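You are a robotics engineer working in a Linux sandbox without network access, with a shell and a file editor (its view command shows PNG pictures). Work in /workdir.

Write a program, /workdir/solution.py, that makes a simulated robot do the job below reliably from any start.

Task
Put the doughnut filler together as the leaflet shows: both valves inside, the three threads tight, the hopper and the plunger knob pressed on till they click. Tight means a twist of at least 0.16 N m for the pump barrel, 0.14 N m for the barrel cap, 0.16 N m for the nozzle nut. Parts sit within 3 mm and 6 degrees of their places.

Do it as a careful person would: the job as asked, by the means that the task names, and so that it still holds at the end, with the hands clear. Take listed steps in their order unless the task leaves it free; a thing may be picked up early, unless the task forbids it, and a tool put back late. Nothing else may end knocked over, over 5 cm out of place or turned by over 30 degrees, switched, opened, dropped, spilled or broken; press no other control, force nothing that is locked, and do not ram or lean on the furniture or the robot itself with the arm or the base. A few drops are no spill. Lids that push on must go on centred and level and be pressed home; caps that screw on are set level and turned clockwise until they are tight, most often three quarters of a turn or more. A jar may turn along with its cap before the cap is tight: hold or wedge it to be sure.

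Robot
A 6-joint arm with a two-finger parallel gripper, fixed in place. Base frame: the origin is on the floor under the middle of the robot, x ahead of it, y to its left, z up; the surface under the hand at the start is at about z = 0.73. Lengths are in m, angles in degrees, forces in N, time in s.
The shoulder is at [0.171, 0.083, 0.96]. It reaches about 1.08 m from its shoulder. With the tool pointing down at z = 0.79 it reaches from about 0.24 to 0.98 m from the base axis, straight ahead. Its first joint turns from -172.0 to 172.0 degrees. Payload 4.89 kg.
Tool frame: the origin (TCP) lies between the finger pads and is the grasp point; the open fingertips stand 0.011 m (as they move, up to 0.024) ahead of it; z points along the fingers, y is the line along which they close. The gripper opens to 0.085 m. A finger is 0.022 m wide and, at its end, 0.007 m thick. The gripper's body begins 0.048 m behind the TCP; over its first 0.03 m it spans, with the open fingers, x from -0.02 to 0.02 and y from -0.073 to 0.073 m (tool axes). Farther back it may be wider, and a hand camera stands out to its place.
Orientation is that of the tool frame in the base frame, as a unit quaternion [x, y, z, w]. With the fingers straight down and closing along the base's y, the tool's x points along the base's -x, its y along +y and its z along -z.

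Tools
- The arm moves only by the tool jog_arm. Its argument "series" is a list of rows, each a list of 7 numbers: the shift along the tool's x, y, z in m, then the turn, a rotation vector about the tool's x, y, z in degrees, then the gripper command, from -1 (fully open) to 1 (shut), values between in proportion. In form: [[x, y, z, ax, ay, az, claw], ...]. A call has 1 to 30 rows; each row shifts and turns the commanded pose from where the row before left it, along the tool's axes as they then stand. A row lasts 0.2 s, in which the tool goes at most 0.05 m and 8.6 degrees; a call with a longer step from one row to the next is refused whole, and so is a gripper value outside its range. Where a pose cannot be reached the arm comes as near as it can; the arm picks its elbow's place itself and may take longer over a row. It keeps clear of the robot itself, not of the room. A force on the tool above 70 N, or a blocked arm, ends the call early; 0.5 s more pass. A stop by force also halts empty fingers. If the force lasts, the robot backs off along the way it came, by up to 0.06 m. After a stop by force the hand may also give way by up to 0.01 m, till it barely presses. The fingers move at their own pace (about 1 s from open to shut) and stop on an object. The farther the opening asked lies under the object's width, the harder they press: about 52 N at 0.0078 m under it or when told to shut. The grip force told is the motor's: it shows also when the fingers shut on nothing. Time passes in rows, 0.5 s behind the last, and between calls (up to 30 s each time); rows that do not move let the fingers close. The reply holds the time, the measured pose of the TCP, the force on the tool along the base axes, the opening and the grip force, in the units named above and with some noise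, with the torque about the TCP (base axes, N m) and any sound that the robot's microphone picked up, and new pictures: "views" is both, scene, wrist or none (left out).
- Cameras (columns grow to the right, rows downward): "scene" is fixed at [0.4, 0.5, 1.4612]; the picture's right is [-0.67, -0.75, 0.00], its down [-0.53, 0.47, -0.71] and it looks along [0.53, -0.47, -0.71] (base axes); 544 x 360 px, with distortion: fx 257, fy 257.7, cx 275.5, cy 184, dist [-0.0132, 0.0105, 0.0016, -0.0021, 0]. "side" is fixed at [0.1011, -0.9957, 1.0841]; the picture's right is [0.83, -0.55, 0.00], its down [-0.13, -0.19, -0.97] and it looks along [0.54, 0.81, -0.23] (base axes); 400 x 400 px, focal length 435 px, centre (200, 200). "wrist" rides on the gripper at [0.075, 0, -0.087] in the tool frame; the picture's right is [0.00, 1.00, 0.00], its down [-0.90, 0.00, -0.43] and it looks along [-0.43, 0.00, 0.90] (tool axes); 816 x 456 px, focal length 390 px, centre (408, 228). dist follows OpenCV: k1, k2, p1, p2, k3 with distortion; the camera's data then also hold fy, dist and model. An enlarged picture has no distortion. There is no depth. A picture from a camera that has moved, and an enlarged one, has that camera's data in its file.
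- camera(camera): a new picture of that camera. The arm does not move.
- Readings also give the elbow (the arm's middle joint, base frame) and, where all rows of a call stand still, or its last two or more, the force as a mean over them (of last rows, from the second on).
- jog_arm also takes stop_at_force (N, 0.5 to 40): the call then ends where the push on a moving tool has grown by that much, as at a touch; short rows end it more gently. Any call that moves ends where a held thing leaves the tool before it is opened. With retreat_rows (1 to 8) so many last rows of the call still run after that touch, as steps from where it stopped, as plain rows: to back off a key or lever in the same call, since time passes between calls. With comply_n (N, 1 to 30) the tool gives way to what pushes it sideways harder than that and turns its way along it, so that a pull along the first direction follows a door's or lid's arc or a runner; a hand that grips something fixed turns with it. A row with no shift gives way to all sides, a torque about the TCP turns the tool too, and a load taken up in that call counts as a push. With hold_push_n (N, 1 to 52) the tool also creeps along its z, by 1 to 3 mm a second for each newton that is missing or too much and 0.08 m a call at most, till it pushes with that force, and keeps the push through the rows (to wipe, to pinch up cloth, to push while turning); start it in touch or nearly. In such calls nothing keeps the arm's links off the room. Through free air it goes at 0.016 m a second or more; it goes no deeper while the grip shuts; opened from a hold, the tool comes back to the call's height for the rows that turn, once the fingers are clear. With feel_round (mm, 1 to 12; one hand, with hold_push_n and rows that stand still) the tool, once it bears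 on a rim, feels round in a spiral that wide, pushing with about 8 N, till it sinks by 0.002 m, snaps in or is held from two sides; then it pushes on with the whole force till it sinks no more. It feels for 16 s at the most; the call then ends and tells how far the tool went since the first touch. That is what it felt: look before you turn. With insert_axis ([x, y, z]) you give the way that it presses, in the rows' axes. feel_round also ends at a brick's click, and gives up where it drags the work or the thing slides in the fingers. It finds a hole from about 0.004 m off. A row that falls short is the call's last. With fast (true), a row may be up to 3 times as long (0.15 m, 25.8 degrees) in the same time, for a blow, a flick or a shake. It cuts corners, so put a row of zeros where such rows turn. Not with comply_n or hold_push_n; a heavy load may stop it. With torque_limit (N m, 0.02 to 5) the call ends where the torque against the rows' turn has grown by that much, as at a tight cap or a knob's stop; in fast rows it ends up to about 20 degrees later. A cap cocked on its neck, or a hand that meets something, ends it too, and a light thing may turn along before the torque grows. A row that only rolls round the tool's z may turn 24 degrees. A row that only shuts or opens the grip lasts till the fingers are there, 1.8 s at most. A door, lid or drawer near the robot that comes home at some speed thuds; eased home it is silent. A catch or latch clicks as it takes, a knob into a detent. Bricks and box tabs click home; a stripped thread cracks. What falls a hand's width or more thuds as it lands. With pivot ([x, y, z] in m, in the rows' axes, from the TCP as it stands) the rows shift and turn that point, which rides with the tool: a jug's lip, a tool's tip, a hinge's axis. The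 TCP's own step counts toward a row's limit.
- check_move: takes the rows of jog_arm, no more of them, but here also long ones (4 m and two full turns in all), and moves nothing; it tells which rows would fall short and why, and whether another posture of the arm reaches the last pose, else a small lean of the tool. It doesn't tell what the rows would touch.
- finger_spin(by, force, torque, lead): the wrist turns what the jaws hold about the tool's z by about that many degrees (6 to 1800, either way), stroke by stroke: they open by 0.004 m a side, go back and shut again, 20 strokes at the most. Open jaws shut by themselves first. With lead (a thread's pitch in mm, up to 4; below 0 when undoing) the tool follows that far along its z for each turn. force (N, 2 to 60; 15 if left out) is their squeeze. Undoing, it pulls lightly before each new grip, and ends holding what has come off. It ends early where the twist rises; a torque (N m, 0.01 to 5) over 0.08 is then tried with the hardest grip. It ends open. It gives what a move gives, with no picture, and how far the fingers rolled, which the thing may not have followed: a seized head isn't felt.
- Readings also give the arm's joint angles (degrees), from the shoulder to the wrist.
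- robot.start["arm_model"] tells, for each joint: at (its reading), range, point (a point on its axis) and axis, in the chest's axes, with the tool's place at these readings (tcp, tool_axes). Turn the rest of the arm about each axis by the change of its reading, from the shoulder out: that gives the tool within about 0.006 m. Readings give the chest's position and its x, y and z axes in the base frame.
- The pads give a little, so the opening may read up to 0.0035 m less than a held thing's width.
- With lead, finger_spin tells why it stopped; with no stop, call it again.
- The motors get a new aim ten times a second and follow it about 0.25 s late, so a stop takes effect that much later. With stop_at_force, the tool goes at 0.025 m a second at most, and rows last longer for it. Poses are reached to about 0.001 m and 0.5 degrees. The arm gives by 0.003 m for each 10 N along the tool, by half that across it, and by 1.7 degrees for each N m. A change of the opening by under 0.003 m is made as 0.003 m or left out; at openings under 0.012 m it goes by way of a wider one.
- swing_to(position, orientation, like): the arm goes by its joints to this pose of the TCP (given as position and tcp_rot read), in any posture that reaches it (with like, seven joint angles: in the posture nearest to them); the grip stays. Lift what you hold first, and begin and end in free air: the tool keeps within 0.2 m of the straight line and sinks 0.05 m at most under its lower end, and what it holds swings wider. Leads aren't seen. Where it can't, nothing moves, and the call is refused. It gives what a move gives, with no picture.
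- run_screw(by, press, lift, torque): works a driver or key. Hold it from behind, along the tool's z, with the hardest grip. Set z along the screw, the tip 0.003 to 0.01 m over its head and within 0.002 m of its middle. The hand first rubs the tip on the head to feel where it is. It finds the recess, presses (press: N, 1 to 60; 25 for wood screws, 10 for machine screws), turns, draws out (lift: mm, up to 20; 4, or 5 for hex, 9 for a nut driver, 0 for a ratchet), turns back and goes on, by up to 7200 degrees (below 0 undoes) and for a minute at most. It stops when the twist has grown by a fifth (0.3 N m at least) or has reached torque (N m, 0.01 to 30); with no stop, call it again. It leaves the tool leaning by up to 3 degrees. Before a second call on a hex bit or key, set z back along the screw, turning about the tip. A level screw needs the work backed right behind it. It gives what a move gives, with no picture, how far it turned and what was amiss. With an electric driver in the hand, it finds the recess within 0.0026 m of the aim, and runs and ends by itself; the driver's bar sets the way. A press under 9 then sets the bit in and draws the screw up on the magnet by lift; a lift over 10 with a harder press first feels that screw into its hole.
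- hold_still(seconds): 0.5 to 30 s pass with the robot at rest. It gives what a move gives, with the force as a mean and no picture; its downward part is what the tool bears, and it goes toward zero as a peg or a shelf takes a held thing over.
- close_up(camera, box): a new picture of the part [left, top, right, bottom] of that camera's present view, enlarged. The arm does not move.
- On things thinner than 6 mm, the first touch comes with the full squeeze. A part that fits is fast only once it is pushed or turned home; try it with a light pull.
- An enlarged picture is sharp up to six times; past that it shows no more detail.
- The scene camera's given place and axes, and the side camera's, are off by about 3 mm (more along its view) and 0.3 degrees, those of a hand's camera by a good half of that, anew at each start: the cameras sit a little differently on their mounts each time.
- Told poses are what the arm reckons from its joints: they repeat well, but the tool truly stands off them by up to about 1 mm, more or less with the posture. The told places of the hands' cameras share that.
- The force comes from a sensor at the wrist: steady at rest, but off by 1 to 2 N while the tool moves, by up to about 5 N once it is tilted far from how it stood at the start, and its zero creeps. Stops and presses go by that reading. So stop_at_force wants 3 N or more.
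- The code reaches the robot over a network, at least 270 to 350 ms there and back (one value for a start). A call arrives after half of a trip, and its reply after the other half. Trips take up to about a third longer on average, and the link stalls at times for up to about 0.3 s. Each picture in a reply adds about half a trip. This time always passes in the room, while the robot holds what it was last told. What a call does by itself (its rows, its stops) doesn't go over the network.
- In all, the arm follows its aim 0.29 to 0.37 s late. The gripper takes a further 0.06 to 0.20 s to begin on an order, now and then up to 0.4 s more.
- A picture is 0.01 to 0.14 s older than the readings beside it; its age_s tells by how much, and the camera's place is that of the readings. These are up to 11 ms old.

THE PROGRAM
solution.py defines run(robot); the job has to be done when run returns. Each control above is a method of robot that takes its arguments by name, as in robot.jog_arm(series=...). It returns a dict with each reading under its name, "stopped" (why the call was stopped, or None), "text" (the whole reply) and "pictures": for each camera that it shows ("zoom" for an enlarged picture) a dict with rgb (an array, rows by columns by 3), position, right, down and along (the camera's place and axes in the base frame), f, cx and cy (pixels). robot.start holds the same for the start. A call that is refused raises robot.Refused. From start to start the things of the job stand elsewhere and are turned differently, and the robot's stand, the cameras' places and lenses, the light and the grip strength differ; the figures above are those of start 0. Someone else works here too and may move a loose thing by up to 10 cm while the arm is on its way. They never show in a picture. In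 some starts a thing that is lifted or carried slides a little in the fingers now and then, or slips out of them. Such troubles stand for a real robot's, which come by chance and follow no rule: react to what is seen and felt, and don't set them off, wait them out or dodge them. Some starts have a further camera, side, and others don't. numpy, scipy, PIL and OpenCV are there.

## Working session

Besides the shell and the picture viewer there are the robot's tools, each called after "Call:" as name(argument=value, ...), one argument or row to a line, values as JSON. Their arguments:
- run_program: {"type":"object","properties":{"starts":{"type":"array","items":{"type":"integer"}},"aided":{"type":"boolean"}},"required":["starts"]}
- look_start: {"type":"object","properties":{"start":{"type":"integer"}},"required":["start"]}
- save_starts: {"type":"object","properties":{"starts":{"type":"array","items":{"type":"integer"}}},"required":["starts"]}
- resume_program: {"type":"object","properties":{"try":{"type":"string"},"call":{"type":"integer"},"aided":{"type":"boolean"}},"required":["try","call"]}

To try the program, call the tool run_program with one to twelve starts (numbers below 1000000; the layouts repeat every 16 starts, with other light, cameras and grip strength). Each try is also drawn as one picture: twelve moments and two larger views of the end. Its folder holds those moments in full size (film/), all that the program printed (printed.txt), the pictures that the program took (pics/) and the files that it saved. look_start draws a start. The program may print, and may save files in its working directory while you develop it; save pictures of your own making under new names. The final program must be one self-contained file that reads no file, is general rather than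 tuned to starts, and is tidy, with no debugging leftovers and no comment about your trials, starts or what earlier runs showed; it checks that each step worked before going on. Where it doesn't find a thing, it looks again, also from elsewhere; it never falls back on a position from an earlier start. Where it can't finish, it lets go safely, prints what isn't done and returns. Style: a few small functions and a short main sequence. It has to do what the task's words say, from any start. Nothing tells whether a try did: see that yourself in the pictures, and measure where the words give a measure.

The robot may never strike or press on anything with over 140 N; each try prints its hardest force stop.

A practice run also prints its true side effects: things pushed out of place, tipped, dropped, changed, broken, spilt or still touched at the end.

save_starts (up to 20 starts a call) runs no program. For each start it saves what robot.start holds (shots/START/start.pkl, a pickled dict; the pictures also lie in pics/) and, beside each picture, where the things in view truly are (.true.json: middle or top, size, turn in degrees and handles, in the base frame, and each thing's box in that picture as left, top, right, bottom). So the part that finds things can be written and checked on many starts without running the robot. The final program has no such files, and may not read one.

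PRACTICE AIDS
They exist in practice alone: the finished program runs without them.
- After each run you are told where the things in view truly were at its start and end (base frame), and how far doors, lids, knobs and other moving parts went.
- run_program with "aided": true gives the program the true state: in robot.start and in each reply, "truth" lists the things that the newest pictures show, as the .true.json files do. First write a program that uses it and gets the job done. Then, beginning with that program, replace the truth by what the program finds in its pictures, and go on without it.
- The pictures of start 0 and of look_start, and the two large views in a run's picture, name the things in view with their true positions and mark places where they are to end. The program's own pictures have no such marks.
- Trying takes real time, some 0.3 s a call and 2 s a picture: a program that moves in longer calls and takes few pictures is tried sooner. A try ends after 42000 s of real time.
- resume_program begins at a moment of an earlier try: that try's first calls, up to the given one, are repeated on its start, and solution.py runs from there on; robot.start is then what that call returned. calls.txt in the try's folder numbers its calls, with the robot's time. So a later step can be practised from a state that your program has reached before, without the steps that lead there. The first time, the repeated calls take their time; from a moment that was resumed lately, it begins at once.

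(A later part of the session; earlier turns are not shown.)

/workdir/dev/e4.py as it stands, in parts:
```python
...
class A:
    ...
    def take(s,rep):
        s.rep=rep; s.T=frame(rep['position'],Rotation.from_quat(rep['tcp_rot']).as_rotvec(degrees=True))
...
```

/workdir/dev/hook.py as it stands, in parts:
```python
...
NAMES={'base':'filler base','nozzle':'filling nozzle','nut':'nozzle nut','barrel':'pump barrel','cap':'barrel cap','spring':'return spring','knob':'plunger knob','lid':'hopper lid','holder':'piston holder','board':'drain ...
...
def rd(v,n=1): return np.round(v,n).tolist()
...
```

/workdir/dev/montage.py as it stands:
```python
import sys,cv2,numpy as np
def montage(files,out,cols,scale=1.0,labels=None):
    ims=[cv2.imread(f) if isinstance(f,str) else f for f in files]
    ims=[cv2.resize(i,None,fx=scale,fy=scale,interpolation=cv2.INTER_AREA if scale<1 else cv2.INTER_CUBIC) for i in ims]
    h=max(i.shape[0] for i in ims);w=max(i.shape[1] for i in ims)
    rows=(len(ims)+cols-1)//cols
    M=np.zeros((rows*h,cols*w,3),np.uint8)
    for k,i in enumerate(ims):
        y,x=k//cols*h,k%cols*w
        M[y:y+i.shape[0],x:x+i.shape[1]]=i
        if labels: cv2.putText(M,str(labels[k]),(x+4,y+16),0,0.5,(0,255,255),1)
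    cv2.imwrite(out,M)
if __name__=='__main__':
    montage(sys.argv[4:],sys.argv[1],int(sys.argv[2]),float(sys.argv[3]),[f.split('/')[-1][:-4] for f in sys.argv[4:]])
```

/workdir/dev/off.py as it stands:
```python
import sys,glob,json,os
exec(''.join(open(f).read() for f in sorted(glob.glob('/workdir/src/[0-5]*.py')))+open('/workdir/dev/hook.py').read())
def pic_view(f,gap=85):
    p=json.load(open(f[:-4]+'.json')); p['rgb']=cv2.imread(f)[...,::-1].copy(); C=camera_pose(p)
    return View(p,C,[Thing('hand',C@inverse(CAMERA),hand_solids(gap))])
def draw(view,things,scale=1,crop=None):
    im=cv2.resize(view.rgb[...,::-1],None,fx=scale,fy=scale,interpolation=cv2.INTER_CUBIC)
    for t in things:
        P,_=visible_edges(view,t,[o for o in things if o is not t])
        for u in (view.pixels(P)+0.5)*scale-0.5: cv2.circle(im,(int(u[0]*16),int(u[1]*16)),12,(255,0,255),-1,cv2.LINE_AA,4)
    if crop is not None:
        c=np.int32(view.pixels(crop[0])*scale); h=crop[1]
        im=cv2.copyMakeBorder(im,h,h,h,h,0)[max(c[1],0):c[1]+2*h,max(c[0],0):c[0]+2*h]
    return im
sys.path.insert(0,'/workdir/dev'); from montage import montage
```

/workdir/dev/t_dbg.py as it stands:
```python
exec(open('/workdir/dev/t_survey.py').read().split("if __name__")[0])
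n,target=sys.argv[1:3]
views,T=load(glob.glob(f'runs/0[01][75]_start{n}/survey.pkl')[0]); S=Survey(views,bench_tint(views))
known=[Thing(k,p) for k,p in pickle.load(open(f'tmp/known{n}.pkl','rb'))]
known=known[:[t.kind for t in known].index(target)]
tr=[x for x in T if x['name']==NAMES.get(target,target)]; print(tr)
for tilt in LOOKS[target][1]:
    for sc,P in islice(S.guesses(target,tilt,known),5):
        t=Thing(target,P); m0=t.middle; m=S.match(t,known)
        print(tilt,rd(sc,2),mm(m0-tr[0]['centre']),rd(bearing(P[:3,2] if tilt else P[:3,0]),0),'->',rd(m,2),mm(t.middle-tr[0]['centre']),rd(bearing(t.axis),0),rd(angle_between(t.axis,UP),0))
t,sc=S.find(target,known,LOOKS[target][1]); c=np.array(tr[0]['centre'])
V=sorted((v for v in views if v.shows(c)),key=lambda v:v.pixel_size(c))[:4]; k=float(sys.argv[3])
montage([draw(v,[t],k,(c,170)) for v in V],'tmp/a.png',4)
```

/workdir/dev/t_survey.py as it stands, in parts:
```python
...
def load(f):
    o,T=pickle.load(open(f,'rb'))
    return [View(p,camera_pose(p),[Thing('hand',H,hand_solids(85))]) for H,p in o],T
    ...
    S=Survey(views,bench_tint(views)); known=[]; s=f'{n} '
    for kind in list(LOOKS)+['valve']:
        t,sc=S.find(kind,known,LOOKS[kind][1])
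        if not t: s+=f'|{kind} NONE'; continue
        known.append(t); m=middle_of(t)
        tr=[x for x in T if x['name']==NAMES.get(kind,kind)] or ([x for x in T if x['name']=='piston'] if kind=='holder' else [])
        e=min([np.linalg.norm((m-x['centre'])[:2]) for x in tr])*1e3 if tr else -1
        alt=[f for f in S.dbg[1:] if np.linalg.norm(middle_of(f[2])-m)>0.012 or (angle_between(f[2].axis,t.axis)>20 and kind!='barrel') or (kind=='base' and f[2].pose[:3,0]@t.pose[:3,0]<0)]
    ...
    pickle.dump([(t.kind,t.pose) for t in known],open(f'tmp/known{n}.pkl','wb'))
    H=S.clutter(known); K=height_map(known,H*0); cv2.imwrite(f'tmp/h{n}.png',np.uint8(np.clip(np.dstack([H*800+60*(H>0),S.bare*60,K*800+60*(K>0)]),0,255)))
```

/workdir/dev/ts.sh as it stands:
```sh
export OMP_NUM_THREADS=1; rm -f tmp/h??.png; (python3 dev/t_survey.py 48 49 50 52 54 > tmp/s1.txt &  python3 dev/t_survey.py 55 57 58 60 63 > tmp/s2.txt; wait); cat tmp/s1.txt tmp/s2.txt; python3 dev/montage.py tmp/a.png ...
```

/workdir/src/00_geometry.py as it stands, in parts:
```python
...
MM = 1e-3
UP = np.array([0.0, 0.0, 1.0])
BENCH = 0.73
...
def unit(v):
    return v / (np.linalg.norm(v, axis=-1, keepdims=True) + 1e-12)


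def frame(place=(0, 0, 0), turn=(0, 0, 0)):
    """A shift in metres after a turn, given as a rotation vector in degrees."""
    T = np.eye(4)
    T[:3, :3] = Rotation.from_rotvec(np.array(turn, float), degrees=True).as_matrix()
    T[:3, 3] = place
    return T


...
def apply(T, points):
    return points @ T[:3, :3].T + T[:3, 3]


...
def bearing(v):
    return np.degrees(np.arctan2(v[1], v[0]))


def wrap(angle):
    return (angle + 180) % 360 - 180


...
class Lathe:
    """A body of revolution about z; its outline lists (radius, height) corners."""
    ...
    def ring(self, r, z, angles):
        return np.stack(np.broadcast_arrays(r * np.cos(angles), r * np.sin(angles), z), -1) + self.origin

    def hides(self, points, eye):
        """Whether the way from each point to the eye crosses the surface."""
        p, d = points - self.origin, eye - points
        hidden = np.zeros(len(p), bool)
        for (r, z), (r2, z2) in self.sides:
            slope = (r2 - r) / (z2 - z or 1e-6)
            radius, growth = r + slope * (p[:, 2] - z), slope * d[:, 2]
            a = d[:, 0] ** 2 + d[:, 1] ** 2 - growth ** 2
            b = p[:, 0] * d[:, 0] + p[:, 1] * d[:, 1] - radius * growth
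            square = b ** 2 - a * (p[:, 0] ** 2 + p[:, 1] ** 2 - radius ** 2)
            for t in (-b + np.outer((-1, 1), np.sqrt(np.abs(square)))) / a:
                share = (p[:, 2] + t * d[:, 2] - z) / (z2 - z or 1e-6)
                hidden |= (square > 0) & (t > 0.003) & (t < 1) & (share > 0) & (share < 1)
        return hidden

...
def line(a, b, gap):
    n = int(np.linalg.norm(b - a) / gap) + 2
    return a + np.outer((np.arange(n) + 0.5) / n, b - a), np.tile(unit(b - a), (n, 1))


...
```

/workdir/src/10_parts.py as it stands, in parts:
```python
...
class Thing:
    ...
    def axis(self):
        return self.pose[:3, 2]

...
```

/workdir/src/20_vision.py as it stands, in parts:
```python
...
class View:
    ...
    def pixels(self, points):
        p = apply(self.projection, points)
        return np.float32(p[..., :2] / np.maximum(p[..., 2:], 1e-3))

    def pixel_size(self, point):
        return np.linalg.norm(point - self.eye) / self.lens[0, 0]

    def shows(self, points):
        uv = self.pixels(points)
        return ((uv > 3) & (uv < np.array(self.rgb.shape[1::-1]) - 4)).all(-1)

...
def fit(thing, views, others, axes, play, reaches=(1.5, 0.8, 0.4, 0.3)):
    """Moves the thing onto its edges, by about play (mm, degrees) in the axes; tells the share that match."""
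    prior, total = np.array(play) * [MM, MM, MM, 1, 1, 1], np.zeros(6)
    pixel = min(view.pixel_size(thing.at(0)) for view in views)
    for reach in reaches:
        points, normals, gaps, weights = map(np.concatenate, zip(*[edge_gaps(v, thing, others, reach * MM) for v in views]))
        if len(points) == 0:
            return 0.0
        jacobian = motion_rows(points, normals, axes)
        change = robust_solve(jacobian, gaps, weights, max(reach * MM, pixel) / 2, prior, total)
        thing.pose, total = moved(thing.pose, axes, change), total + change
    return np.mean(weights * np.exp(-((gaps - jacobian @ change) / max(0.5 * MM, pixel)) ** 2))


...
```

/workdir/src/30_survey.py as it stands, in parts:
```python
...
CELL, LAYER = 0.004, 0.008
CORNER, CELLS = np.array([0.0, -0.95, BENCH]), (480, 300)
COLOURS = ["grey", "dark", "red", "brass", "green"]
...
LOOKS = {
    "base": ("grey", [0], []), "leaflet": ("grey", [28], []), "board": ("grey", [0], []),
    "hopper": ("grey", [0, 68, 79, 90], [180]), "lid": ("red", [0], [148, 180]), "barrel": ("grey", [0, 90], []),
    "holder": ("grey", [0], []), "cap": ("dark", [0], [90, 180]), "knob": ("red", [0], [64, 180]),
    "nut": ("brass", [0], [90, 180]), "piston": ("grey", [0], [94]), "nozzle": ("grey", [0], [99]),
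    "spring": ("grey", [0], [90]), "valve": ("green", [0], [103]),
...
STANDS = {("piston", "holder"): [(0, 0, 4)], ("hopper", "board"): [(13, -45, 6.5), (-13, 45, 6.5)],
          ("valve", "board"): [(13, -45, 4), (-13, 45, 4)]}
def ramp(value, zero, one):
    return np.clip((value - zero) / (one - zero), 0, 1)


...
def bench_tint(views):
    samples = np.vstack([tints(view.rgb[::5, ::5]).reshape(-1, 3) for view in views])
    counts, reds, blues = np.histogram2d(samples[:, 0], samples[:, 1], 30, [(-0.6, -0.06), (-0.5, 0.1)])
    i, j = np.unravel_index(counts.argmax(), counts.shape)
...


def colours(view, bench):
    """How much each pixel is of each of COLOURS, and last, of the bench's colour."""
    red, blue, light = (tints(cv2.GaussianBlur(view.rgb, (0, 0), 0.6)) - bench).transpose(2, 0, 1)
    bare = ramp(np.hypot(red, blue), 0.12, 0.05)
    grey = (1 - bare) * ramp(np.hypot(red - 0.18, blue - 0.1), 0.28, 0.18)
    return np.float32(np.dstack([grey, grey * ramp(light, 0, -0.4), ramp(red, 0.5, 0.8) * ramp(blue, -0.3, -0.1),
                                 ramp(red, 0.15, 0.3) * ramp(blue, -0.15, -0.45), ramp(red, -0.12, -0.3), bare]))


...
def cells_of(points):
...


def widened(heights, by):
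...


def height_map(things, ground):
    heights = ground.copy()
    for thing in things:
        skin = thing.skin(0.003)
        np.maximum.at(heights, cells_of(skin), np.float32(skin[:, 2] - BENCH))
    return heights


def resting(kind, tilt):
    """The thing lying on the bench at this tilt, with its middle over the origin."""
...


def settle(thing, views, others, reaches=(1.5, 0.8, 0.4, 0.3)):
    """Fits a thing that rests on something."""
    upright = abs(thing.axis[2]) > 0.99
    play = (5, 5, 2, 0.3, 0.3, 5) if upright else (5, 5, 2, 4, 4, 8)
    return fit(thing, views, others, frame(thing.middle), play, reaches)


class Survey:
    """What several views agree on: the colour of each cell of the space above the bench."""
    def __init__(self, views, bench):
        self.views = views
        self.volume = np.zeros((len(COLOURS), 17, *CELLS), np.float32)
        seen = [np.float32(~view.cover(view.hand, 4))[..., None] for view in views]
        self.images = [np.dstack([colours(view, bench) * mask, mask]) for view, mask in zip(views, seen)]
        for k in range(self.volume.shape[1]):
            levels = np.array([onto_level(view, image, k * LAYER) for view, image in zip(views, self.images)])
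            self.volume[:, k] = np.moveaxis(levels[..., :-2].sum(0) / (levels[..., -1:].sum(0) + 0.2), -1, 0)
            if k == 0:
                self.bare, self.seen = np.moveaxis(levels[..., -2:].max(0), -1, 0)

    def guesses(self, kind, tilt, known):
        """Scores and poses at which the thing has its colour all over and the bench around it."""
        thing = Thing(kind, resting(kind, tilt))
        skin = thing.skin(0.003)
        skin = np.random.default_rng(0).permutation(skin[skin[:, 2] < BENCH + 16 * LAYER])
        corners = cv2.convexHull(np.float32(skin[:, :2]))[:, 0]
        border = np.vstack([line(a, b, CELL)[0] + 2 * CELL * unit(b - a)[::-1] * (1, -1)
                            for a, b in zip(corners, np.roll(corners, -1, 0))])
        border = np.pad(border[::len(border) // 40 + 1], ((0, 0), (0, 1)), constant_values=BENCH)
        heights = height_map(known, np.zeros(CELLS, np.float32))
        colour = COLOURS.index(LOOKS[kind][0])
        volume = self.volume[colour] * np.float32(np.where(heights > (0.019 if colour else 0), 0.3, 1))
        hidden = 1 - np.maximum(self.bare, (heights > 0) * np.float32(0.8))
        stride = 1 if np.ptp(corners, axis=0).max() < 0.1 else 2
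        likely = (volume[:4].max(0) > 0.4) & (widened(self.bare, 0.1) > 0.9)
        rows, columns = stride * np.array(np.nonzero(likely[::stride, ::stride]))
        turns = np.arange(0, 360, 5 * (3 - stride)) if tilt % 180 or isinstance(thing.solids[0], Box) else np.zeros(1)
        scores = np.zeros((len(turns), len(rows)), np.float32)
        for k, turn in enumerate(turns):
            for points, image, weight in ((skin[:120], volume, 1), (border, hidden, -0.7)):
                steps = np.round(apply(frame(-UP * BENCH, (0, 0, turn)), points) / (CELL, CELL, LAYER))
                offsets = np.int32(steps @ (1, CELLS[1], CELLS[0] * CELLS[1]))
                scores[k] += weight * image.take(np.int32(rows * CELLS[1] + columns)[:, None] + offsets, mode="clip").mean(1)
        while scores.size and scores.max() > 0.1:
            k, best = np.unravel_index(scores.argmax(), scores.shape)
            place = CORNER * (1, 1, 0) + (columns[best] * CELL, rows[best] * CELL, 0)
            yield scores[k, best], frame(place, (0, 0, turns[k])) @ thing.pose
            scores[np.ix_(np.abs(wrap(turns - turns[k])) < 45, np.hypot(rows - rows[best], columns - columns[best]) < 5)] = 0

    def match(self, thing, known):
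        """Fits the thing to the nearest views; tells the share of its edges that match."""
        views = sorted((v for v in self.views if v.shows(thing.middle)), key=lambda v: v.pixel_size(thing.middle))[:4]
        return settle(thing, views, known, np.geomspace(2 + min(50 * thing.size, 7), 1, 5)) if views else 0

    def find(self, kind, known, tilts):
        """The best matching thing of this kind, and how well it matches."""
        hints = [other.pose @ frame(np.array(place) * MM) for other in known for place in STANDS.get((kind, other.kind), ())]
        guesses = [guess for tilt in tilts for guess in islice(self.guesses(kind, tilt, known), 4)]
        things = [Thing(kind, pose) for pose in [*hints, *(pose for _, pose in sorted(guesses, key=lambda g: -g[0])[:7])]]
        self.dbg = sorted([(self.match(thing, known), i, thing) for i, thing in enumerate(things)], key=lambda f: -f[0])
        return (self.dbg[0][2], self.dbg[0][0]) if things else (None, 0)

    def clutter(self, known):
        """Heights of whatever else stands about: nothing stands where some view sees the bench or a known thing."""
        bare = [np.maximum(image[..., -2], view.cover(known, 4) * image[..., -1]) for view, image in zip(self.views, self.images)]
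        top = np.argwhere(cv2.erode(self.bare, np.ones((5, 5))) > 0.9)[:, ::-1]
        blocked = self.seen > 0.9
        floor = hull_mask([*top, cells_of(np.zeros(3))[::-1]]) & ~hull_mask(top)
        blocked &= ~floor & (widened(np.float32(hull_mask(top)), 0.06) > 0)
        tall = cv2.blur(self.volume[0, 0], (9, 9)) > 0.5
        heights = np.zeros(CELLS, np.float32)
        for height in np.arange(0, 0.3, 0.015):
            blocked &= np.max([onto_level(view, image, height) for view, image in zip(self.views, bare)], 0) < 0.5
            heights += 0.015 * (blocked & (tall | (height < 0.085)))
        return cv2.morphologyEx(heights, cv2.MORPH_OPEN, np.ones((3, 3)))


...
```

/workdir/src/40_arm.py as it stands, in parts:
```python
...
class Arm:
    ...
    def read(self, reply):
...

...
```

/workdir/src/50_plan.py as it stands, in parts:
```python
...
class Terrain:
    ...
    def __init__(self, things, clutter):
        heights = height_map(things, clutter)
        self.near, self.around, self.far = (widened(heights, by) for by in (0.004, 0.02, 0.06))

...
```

View /workdir/tmp/a.png

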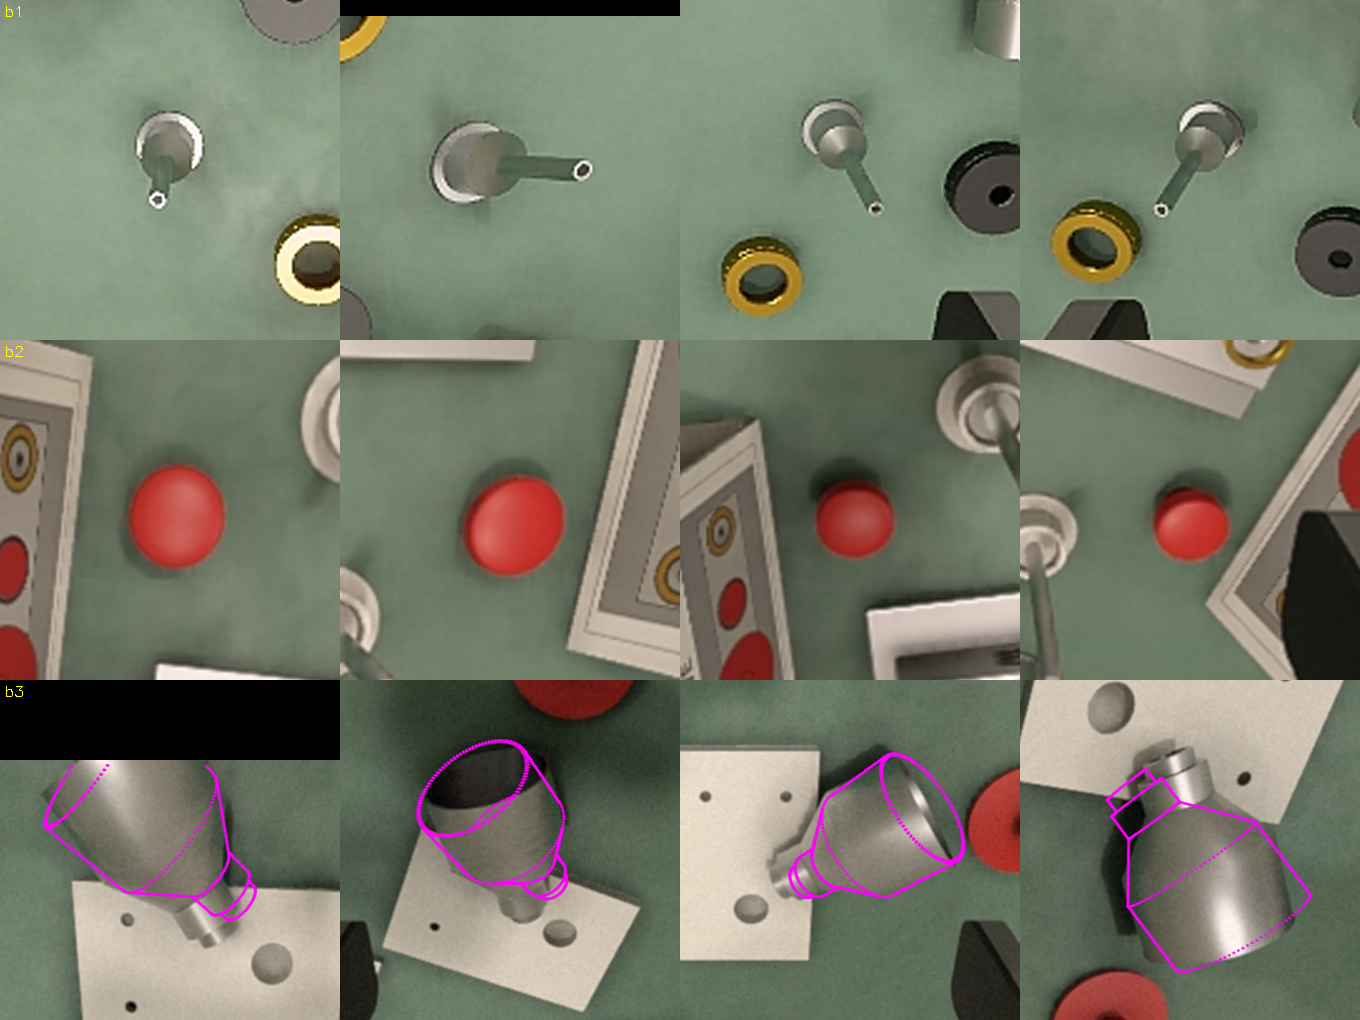

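```bash
cd /workdir && python3 - <<'E'
s=open('src/30_survey.py').read()
a=s.index('    def guesses('); b=s.index('    def clutter(')
s=s[:a]+'''    def guesses(self, kind, tilt, known):
        """Scores and poses at which the thing has its colour all over and the bench around it."""
        thing = Thing(kind, resting(kind, tilt))
        skin = thing.skin(0.003)
        skin = np.random.default_rng(0).permutation(skin[skin[:, 2] < BENCH + 16 * LAYER])
        colour = COLOURS.index(LOOKS[kind][0])
        taken = widened(height_map([other for other in known if other.kind != "board" or not colour]), CELL) > 0
        volume = self.volume[colour] * np.float32(np.where(taken, 0.25, 1))
        bare = np.maximum(self.bare, (height_map(known) > 0) * np.float32(0.8))
        stride = 1 if thing.size < 0.1 else 2
        likely = (volume[:4].max(0) > 0.15) & (widened(self.bare, 0.1) > 0.9)
        rows, columns = stride * np.array(np.nonzero(likely[::stride, ::stride]))
        turns = np.arange(0, 360, 5 * stride) if tilt % 180 or isinstance(thing.solids[0], Box) else np.zeros(1)
        scores, border = np.ones((len(turns), len(rows)), np.float32), ring_around(skin)
        for k, turn in enumerate(turns):
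            for points, image, power in ((skin[:120], volume, 1), (border, bare, 2)):
                steps = np.round(apply(frame(-UP * BENCH, (0, 0, turn)), points) / (CELL, CELL, LAYER))
                offsets = np.int32(steps @ (1, CELLS[1], CELLS[0] * CELLS[1]))
                scores[k] *= image.take(np.int32(rows * CELLS[1] + columns)[:, None] + offsets, mode="clip").mean(1) ** power
        while scores.size and scores.max() > 0.03:
            k, best = np.unravel_index(scores.argmax(), scores.shape)
            place = CORNER * (1, 1, 0) + (columns[best] * CELL, rows[best] * CELL, 0)
            if kind != "leaflet" or abs(wrap(turns[k] - bearing(place))) < 60:
                yield scores[k, best], frame(place, (0, 0, turns[k])) @ thing.pose
            scores[np.ix_(np.abs(wrap(turns - turns[k])) < 15, np.hypot(rows - rows[best], columns - columns[best]) < 4)] = 0

    def match(self, thing, known):
        """Fits the thing to the nearest views; tells the share of its edges that match."""
        views = sorted((v for v in self.views if v.shows(thing.middle)), key=lambda v: v.pixel_size(thing.middle))[:5]
        return settle(thing, views, known, np.geomspace(2 + min(50 * thing.size, 7), 1, 5)) if views else 0

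    def find(self, kind, known, tilts):
        """The best matching thing of this kind, and how well it matches."""
        hints = [other.pose @ frame(np.array(place) * MM) for other in known for place in STANDS.get((kind, other.kind), ())]
        guesses = sorted((g for tilt in tilts for g in islice(self.guesses(kind, tilt, known), 15)), key=lambda g: -g[0])
        found = [(0, None)]
        for k, pose in enumerate([*hints, *(pose for _, pose in guesses[:30])]):
            if k > 5 and max(score for score, _ in found) > 0.38:
                break
            thing = Thing(kind, pose)
            found.append((self.match(thing, known), thing))
        self.dbg = sorted([(s, i, t) for i, (s, t) in enumerate(found[1:])], key=lambda f: -f[0])
        return max(found, key=lambda f: f[0])

'''+s[b:]
s=s.replace('''def height_map(things, ground):
    heights = ground.copy()''','''def height_map(things):
    heights = np.zeros(CELLS, np.float32)''')
s=s.replace('''def settle(''','''def ring_around(points):
    """Spots on the bench just outside these points, as many to each side."""
    corners = cv2.convexHull(np.float32(points[:, :2]))[:, 0]
    sides = np.roll(corners, -1, 0) - corners
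    normals = unit(sides[:, ::-1] * (1, -1))
    spots = np.vstack([line(a, a + side, CELL)[0] + 2 * CELL * n for a, side, n in zip(corners, sides, normals)])
    picks = np.interp(np.linspace(0, 1, 40), *zip(*enumerate([0, len(spots) - 1])))
    spots = spots[np.argmax(unit(spots / np.ptp(corners, axis=0) - (corners.min(0) + corners.max(0)) / 2 / np.ptp(corners, axis=0)) @ Lathe([(1, 0)]).ring(1, 0, np.linspace(0, 2 * np.pi, 40, endpoint=False))[:, :2].T, 0)]
    return np.pad(spots, ((0, 0), (0, 1)), constant_values=BENCH)


def settle(''')
s=s.replace('[0, 68, 79, 90]','[0, 68, 84]')
open('src/30_survey.py','w').write(s)
s=open('src/20_vision.py').read()
s=s.replace("return np.mean(weights * np.exp(-((gaps - jacobian @ change) / max(0.5 * MM, pixel)) ** 2))","return weights @ np.exp(-((gaps - jacobian @ change) / max(0.5 * MM, pixel)) ** 2) / (len(gaps) + 15 * len(views))")
open('src/20_vision.py','w').write(s)
s=open('src/50_plan.py').read().replace('height_map(things, clutter)','np.maximum(height_map(things), clutter)'); open('src/50_plan.py','w').write(s)
s=open('dev/t_survey.py').read().replace('t,sc=S.find','sc,t=S.find').replace('height_map(known,H*0)','height_map(known)').replace("e=min([np.linalg.norm((m-x['centre'])[:2]) for x in tr])*1e3 if tr else -1","e=min([np.linalg.norm((m-x['centre'])[:2]+(0.02*unit(t.axis[:2]) if kind=='leaflet' else 0)) for x in tr])*1e3 if tr else -1").replace('e>4','e>7'); open('dev/t_survey.py','w').write(s)
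s=open('dev/t_dbg.py').read().replace('t,sc=S.find','sc,t=S.find'); open('dev/t_dbg.py','w').write(s)
s=open('src/00_geometry.py').read().replace("np.sqrt(np.abs(square)))) / a:","np.sqrt(np.abs(square)))) / (a + 1e-15):"); open('src/00_geometry.py','w').write(s)
E
bash dev/ts.sh
```

```text
48 |base 64/29|leaf 69/16|boar 62/34|hopp 20/16#26|lid 63/10|barr 46|hold 65/23|cap 67/19|knob 65/14|nut 66/22|pist 51/10|nozz 54/12|spri 51/12|valv 52/49#3|valv 52/49#4 17s
49 |base 53/29|leaf 36/30#8|boar 48/16|hopp 19/17#19|lid 56/8|barr 40/12|hold 56/23|cap 64/19|knob 50/20|nut 67/21|pist 54/15|nozz 54/11#6|spri 58/18|valv 53/44|valv 53/44#5 19s
50 |base 55/29|leaf !1065mm 37/32|boar 43|hopp 48/12|lid 49/12|barr 27/26#6|hold 49/27|cap 47/20|knob 52/25|nut 50/29|pist 48/13|nozz 43/12|spri 38/22|valv 42/38#3|valv 42/38#5 18s
52 |base 47/28|leaf !8mm 46/17|boar 48|hopp !56mm 19/19#5|lid 38/9|barr 40/18#3|hold 42/26|cap 44/17|knob 49/16|nut 48/24|pist 36/16|nozz 38/14|spri 35/20|valv 45/41#3|valv 42/41#4 19s
54 |base 47/25|leaf 57/21|boar 55|hopp 29/23#29|lid 45/11|barr 41#3|hold 43/26|cap 48/19|knob 47/13|nut 51/19|pist 43/19|nozz 44/19|spri 47/20|valv 44/40|valv 40/38 17s
55 |base 51/29|leaf !40mm 27/23#4|boar 53/31|hopp 49/13|lid 54/20|barr 50/14#4|hold 53/25|cap 66/23|knob 56/16|nut 68/24|pist 44/30|nozz 50/16|spri 65/17|valv 43/42#3|valv 42/31 16s
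57 |base 56/27|leaf !1083mm 26/12|boar 49/26|hopp 37/13#26|lid 54/8|barr 30/17|hold 51/24|cap 59/13|knob 55/11|nut 59/17|pist 50/9|nozz 46/13|spri 27/10|valv 41/38#3|valv 41/38#3 20s
58 |base 52/31|leaf 37/36#9|boar 62#3|hopp 40/11#4|lid 50/13#4|barr 40/5|hold 44/23|cap 49/14|knob 59/19|nut 59/18|pist 50/11|nozz 57/6#3|spri 38/27|valv 53/45#3|valv 45/21 16s
60 |base 47/33|leaf !11mm 32/18|boar 57|hopp 35/19|lid 52/8|barr 33/20#3|hold 49/30|cap 52/18|knob 58/23|nut 56/25|pist 48/20|nozz 54/14#4|spri 42/18|valv 48/45#3|valv 46/45#5 20s
63 |base 59/31|leaf !19mm 25/16#7|boar 67/38|hopp 44/15|lid 40/11|barr 36/16#9|hold 58/26|cap 57/18|knob 61/13|nut 68/22|pist 53/14|nozz 43/14#6|spri 37/15|valv 48/39|valv 46/39#3 17s<string>:129: RuntimeWarning: divide by zero encountered in divide
```

```bash
cd /workdir && cat > dev/t_col.py <<'E'
exec(open('/workdir/dev/t_survey.py').read().split("if __name__")[0])
ims=[]
for n in (48,52,54):
    views,T=load(glob.glob(f'runs/015_start{n}/survey.pkl')[0]); S=Survey(views,bench_tint(views))
    c=np.array([x for x in T if x['name']=='hopper'][0]['centre']); r,q=cells_of(c)
    I=sorted((i for i,v in enumerate(views) if v.shows(c)),key=lambda i:views[i].pixel_size(c)); print(len(I))
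    for i in I[:3]:
        u=np.int32(views[i].pixels(c)); crop=lambda im:cv2.copyMakeBorder(im,90,90,90,90,0)[u[1]:u[1]+180,u[0]:u[0]+180]
        ims+=[crop(views[i].rgb[...,::-1].copy()),crop(np.uint8(S.images[i][...,[0,5,4]]*255))]
    for k in (5,): ims.append(cv2.resize(np.uint8(np.dstack([S.volume[0,k],S.bare*0.4,S.bare*0])[r-25:r+25,q-25:q+25]*255),(180,180),interpolation=0))
montage(ims,'tmp/a.png',7)
E
python3 dev/t_col.py
```

```text
11
8
7
```

View /workdir/tmp/a.png

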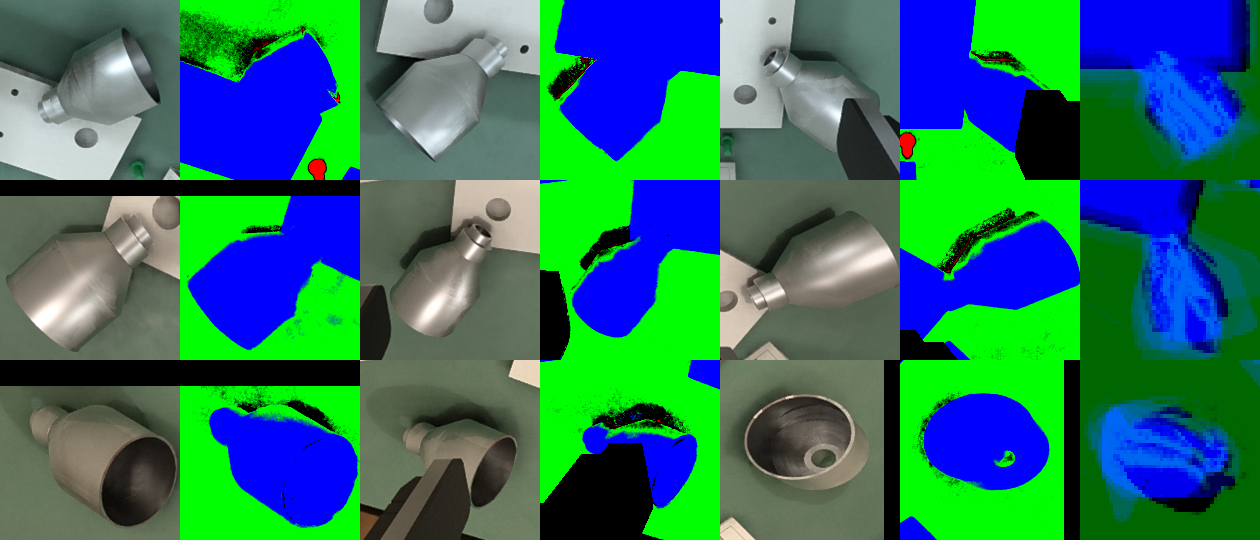

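```bash
cd /workdir && python3 - <<'E'
s=open('src/30_survey.py').read()
a=s.index('def ring_around('); b=s.index('def settle(')
s=s[:a]+'''def ring_around(points):
    """Spots just outside these points as seen from above, about as many to each side."""
    corners = points[cv2.convexHull(np.float32(points[:, :2]), returnPoints=False)[:, 0]]
    ring = np.vstack([line(a, b, CELL)[0] + 2 * CELL * unit(np.cross(b - a, UP)) for a, b in zip(corners, np.roll(corners, -1, 0))])
    bearings = bearing(((ring - (ring.min(0) + ring.max(0)) / 2)[:, :2] / np.ptp(ring[:, :2], axis=0)).T)
    return ring[[np.argmin(np.abs(wrap(bearings - b))) for b in range(0, 360, 9)]]


'''+s[b:]
s=s.replace('''    bare = ramp(np.hypot(red, blue), 0.12, 0.05)
''','''    shade = ramp(light, -0.2, -1)
    bare = ramp(np.hypot(red + 0.1 * shade, blue + 0.06 * shade), 0.12 + 0.04 * shade, 0.05 + 0.04 * shade)
''')
s=s.replace("np.zeros((len(COLOURS), 17, *CELLS)","np.zeros((len(COLOURS) + 1, 17, *CELLS)").replace("np.moveaxis(levels[..., :-2].sum(0) /","np.moveaxis(levels[..., :-1].sum(0) /")
s=s.replace("bare = np.maximum(self.bare, (height_map(known) > 0) * np.float32(0.8))","bare = np.maximum(np.minimum(self.volume[-1] / 0.5, 1), (height_map(known) > 0) * np.float32(0.8))")
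open('src/30_survey.py','w').write(s)
s=open('dev/t_survey.py').read().replace("if x['name']==NAMES.get(kind,kind)]","if x['name']==NAMES.get(kind,kind) and x['centre'][1]<0.7]"); open('dev/t_survey.py','w').write(s)
E
bash dev/ts.sh 2>/dev/null
```

```text
48 |base 64/29|leaf !9mm 35/18|boar 62/37|hopp 30/17#26|lid 63|barr 46|hold 65/23|cap 67/14|knob 65/11|nut 66/12|pist 51/15|nozz 54/11|spri 51/17|valv 52/49#3|valv 52/49#3 18s
49 |base 53/29|leaf !333mm 14/14#4|boar 51/30|hopp !216mm 17/16#11|lid 55|barr 40|hold 56/24|cap 64/19|knob 50/20|nut 67/21|pist 54/17|nozz 55/14|spri 58/17|valv 53/43#3|valv 53/43#4 18s
50 |base 49/34|leaf 30/28|boar 43/25|hopp 48/13|lid 49/9|barr 28/24#3|hold 49/27|cap 47/30|knob 52/25|nut 55/19|pist 48/26|nozz 43/10|spri 38/14|valv 42/38#3|valv 42/38#4 18s
52 |base 44/32|leaf !17mm 41/19#3|boar 48/29|hopp !13mm 19/17#14|lid 38/16|barr 35/27|hold 40/26|cap 44/17|knob 49/16|nut 48/24|pist 35/27|nozz 38/25|spri 35/15|valv 45/41#3|valv 42/41#4 24s
54 |base 47/29|leaf !22mm 33/20|boar 55/42|hopp 44/19#3|lid 45/10|barr 42|hold 43/25|cap 48/18|knob 47/13|nut 51/22|pist 43/29|nozz 44/24|spri 47/11|valv 44/40|valv 40/40#3 15s
55 |base 57/32|leaf !805mm 54/35|boar 53/38|hopp 49/17|lid 54/19|barr 50|hold 54/25|cap 66/16|knob 56/15|nut 68/23|pist 44/30|nozz 50/14|spri 65/14|valv 43/42#3|valv 42/42#4 16s
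57 |base 56/27|leaf 50/15#4|boar 51/26|hopp 37/13#12|lid 54|barr 32/19|hold 51/24|cap 59/17|knob 55/12|nut 59/16|pist 50/16|nozz 46/5|spri 27/17|valv 41/38|valv 41/38#3 19s
58 |base 59/31|leaf !348mm 14/13|boar 58/25#7|hopp !401mm 18/17#12|lid 59/9|barr 41#4|hold !198mm 23/22|cap 48/9|knob 58/19|nut 59/25|pist !501mm 18/16#8|nozz 57/12|spri 38/16|valv 53/40#3|valv 52/40#4 21s
60 |base 53/31|leaf !286mm 14/14#8|boar 49/24|hopp !533mm 17/17#25|lid 52|barr 34/22#6|hold 49/29|cap 52/18|knob 58/23|nut 56/26|pist 48/18|nozz 54/15|spri 42/15|valv 48/45|valv 46/45#3 19s
63 |base 59/31|leaf !9mm 30/27|boar 67/38|hopp 44/14#3|lid 40/9|barr 36/21#3|hold 58/26|cap 57/17|knob 61/15|nut 68/22|pist 53/11|nozz 43/11|spri 37/20|valv 48/39|valv 46/39#3 18s
```

```bash
cd /workdir && python3 - <<'E'
s=open('src/30_survey.py').read()
a=s.index('    def guesses('); b=s.index('    def match(')
s=s[:a]+'''    def guesses(self, kind, tilt, known):
        """Scores and poses at which the thing has its colour all over and the bench around it."""
        thing, colour = Thing(kind, resting(kind, tilt)), LOOKS[kind][0]
        skin = thing.skin(0.003)
        skin = np.random.default_rng(0).permutation(skin[skin[:, 2] < BENCH + (0.04 if kind == "leaflet" else 0.1)])
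        alike = widened(height_map([o for o in known if LOOKS[o.kind][0] == colour or o.kind == "leaflet"]), CELL) > 0
        taken = widened(height_map(known), CELL) > 0
        inside = (self.volume[COLOURS.index(colour)] + 1j) * np.float32(np.where(alike, 0.1, 1))
        outside = np.where(taken, np.complex64(0.07 + 0.1j), np.minimum(2 * self.volume[-1], 1) + 1j)
        stride = 1 if thing.size < 0.1 else 2
        likely = (self.volume[COLOURS.index(colour), :4].max(0) > 0.15) & (widened(self.bare, 0.06) > 0.9)
        rows, columns = stride * np.array(np.nonzero(likely[::stride, ::stride]))
        turns = np.arange(0, 360, min(10, 1 / thing.size)) if tilt % 180 or isinstance(thing.solids[0], Box) else np.zeros(1)
        scores, ring = np.ones((len(turns), len(rows)), np.float32), ring_around(skin)
        for k, turn in enumerate(turns):
            for points, image, power in ((skin[:100], inside, 1), (ring, outside, 2)):
                steps = np.round(apply(frame(-UP * BENCH, (0, 0, turn)), points) / (CELL, CELL, LAYER))
                offsets = np.int32(steps @ (1, CELLS[1], CELLS[0] * CELLS[1]))
                mean = image.take(np.int32(rows * CELLS[1] + columns)[:, None] + offsets, mode="clip").mean(1)
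                scores[k] *= (mean.real / (mean.imag + 0.07)) ** power
        while scores.size and scores.max() > 0.02:
            k, best = np.unravel_index(scores.argmax(), scores.shape)
            place = CORNER * (1, 1, 0) + (columns[best] * CELL, rows[best] * CELL, 0)
            if kind != "leaflet" or abs(wrap(turns[k] - bearing(place))) < 70:
                yield scores[k, best], frame(place, (0, 0, turns[k])) @ thing.pose
            scores[np.ix_(np.abs(wrap(turns - turns[k])) < 15, np.hypot(rows - rows[best], columns - columns[best]) < 4)] = 0

'''+s[b:]
s=s.replace("+ 1, 17, *CELLS","+ 1, 14, *CELLS")
open('src/30_survey.py','w').write(s)
s=open('dev/t_survey.py').read().replace("list(LOOKS)+['valve']","['base','leaflet']+list(LOOKS)[1:]+['valve']"); open('dev/t_survey.py','w').write(s)
E
bash dev/ts.sh 2>/dev/null
```

```text
48 |base 65/35|leaf !13mm 35/19#12|leaf !251mm 18/16#3|boar 62/32|hopp 33/17#15|lid 63|barr 46|hold !346mm 34/32#8|cap 66/17|knob 65/14|nut 71/13|pist !485mm 28/28#7|nozz 54/13|spri 51/26|valv 50/49#3|valv 49/49#3 21s
49 |base 57/32|leaf !175mm 17/17#9|leaf !257mm 22/19#12|boar 45/27|hopp 43/18|lid 55|barr 34/26|hold 56/25|cap 63/26|knob 50/16|nut 67/21|pist 54/17|nozz 54/24|spri 58/24|valv 53/22|valv 52/44 19s
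50 |base 48/34|leaf 25/22#9|leaf 22/20|boar 47/22#3|hopp 45/22|lid 49/8|barr 26/24|hold 49/27|cap 47/30|knob 31/15|nut 55/19|pist 48/26|nozz 43/15|spri 38/26|valv 42/38#3|valv 42/38#3 22s
52 |base 44/32|leaf !288mm 21/19|leaf !316mm 28/21#5|boar 43/30|hopp 20/19#8|lid 38/10|barr 36/27|hold 46/26|cap 44/17|knob 49/15|nut 48/23|pist 38/31|nozz 38/25|spri 35/25|valv 45/41#3|valv 45/41#3 26s
54 |base 48/29|leaf !233mm 16/14#11|leaf !234mm 17/15#3|boar 59/32#3|hopp 44/9#4|lid 45/10|barr 41|hold 43/26|cap 48/18|knob 47/17|nut 51/22|pist 43/29|nozz 44/24|spri 55/26|valv 44/40|valv 40/38 16s
55 |base 58/34|leaf !802mm 43/20#13|leaf !257mm 22/20#13|boar 54/39|hopp 53/25|lid 54/19|barr 49#3|hold 53/25|cap 66/16|knob 56/15|nut 68/17|pist 43/33|nozz 64/20|spri 65/23|valv 43/36#3|valv 42/36#3 18s
57 |base 56/27|leaf 14/14|leaf 15/13#5|boar 52/29#3|hopp !123mm 18/16#11|lid 54/16|barr 31/19|hold 51/31|cap 65/19|knob 54/12|nut 59/16|pist 50/16|nozz 53/17#8|spri !91mm 27/27#10|valv 41/41#3|valv 41/40 23s
58 |base 59/33|leaf !289mm 15/15#9|leaf !183mm 20/16#13|boar 63|hopp 43/20#11|lid 59/9|barr !322mm 40/30#20|hold !337mm 26/23#9|cap 49/14|knob 59/15|nut 59/24|pist !335mm 23/17|nozz !485mm 17/16|spri 38/23|valv 52/38#3|valv 50/38#3 22s
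60 |base 53/31|leaf !231mm 21/20|leaf !188mm 19/19#6|boar !41mm 16/16#4|hopp 37/19|lid 52|barr 33/22|hold 49/28|cap 52/20|knob 58/16|nut 56/26|pist 48/29|nozz 54/23|spri 42/22|valv 48/45#3|valv 49/45#3 23s
63 |base 59/30|leaf !152mm 14/13#14|leaf !216mm 32/17#14|boar 67/38#3|hopp 42/14#7|lid 40/9|barr !147mm 22/21#23|hold 58/26|cap 57/24|knob 61/15|nut 68/22|pist 53/20|nozz 43/16|spri !119mm 22/21#7|valv 48/38|valv 46/39 19s
```

```bash
cd /workdir && cat > dev/t_col.py <<'E'
exec(open('/workdir/dev/t_survey.py').read().split("if __name__")[0])
ims=[]
for n in (49,54,57,63):
    views,T=load(glob.glob(f'runs/015_start{n}/survey.pkl')[0]); S=Survey(views,bench_tint(views))
    im=np.uint8(np.dstack([S.volume[0,1],np.minimum(2*S.volume[-1,0],1)*0.5,S.bare*0.3])*255); im=cv2.resize(im,None,fx=1.3,fy=1.3)
    for k,(sc,P) in enumerate(islice(S.guesses('leaflet',28,[]),6)):
        t=Thing('leaflet',P); e=apply(P,np.array([[0,-.21,0],[0,.21,0]])); r,c=cells_of(e)
        cv2.line(im,(int(c[0]*1.3),int(r[0]*1.3)),(int(c[1]*1.3),int(r[1]*1.3)),(0,255-40*k,255),1); print(n,rd(sc,2),rd(S.match(t,[]),2),end='; ')
    ims.append(im)
montage(ims,'tmp/a.png',4)
E
python3 dev/t_col.py
```

```text
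49 0.36000001430511475 0.12; 49 0.36000001430511475 0.13; 49 0.3499999940395355 0.16; 49 0.3499999940395355 0.14; 49 0.3499999940395355 0.13; 49 0.3499999940395355 0.16; 54 0.3700000047683716 0.19; 54 0.3700000047683716 0.15; 54 0.36000001430511475 0.18; 54 0.3499999940395355 0.13; 54 0.3499999940395355 0.12; 54 0.3400000035762787 0.13; 57 0.3799999952316284 0.14; 57 0.3700000047683716 0.12; 57 0.36000001430511475 0.12; 57 0.3499999940395355 0.12; 57 0.3499999940395355 0.11; 57 0.3499999940395355 0.17; 63 0.3499999940395355 0.12; 63 0.3499999940395355 0.12; 63 0.3400000035762787 0.12; 63 0.3400000035762787 0.11; 63 0.33000001311302185 0.13; 63 0.33000001311302185 0.11; 
```

View /workdir/tmp/a.png

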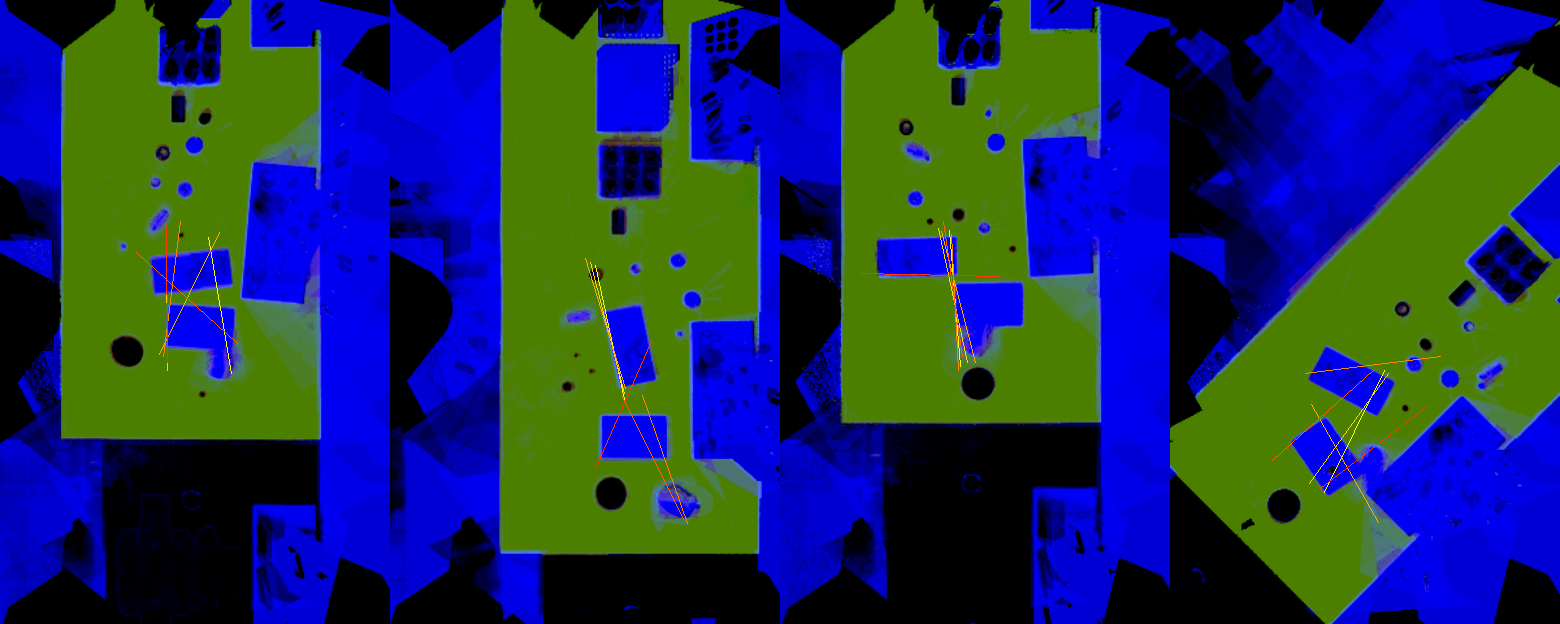

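```bash
cd /workdir && python3 - <<'E'
s=open('src/30_survey.py').read()
s=s.replace('''        skin = thing.skin(0.003)
        skin = np.random.default_rng(0).permutation(skin[skin[:, 2] < BENCH + (0.04 if kind == "leaflet" else 0.1)])
''','''        skin, boxy = np.random.default_rng(0).permutation(thing.skin(0.003)), isinstance(thing.solids[0], Box)
        skin[:, 2] = np.minimum(skin[:, 2], BENCH + (LAYER if boxy else 0.1))
''')
s=s.replace("if tilt % 180 or isinstance(thing.solids[0], Box) else","if tilt % 180 or boxy else").replace("(skin[:100], inside, 1)","(skin[:100], inside, 3 if boxy else 1)").replace("widened(self.bare, 0.06)","widened(self.bare, 0.02 + thing.size / 4)")
open('src/30_survey.py','w').write(s)
E
bash dev/ts.sh 2>/dev/null
```

```text
48 |base 65/35|leaf 68/40|leaf !38mm 40/20|boar 62/32|hopp 33/17#14|lid 63/9|barr 46|hold 65/27|cap 67/17|knob 65/14|nut 66/12|pist 51/18|nozz 54/21|spri 51/27|valv 52/49#3|valv 52/49#3 18s
49 |base 57/32|leaf 67/33#5|leaf !332mm 14/14|boar 51/45|hopp !588mm 30/29#21|lid 55|barr 40#3|hold 56/31|cap 64/19|knob 50/16|nut 67/21|pist 54/21|nozz 54/25|spri 58/25|valv 53/43#3|valv 52/43#3 19s
50 |base 48/34|leaf 45/21#5|leaf 21/20|boar 44/19|hopp 47/23|lid 49/19|barr 26/24|hold 49/27|cap 47/30|knob 51/14|nut 55/19|pist 48/26|nozz 43/15|spri 38/26|valv 46/38#3|valv 45/38#3 20s
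52 |base 44/32|leaf !7mm 48/15|leaf !268mm 18/18#7|boar !416mm 40/35|hopp !487mm 22/21|lid 38/16|barr 36/27|hold 46/26|cap 44/17|knob 49/15|nut 48/23|pist 38/25|nozz 38/25|spri 35/23|valv 46/45|valv 46/45#3 24s
54 |base 48/29|leaf 44/34|leaf !233mm 30/30|boar 51/28#6|hopp 42/27#4|lid 43/10|barr 41|hold 43/26|cap 48/18|knob 47/18|nut 51/22|pist 43/29|nozz 44/26|spri 47/26|valv 44/40|valv 40/38 16s
55 |base 58/34|leaf !13mm 43/22#13|leaf !255mm 23/20#10|boar 62/31#7|hopp 48/22|lid 54/17|barr 49#3|hold 53/25|cap 66/16|knob 56/15|nut 68/17|pist 44/30|nozz 50/20|spri 65/23|valv 42/41|valv 41/41 17s
57 |base 56/28|leaf 54/20|leaf 25/13|boar 51/26#3|hopp 37/13#8|lid 54/15|barr 31/19|hold 51/24|cap 59/20|knob 55/12|nut 59/16|pist 50/8|nozz 46/16|spri 27/17|valv 41/38|valv 41/38#3 21s
58 |base 59/33|leaf 39/30|leaf !31mm 25/17#10|boar 63#4|hopp 41/19|lid 59/9|barr 40/15|hold 44/23|cap 49/29|knob 59/15|nut 59/24|pist 50/15|nozz 57/17|spri 38/21|valv 53/43#3|valv 52/43#3 17s
60 |base 53/33|leaf 42/21|leaf !239mm 22/21#11|boar 58/27|hopp 37/20|lid 52|barr 33/26|hold 49/28|cap 52/20|knob 58/16|nut 56/26|pist 48/18|nozz 54/23|spri 46/22|valv 48/42|valv 49/42#3 21s
63 |base 59/30|leaf 59/19|leaf !200mm 17/17#9|boar 70/41|hopp !338mm 26/23#15|lid 40/13|barr 33/25|hold 58/26|cap 57/17|knob 61/14|nut 68/22|pist 53/6|nozz 43/16|spri 37/22|valv 48/13|valv 46/13 22s
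```

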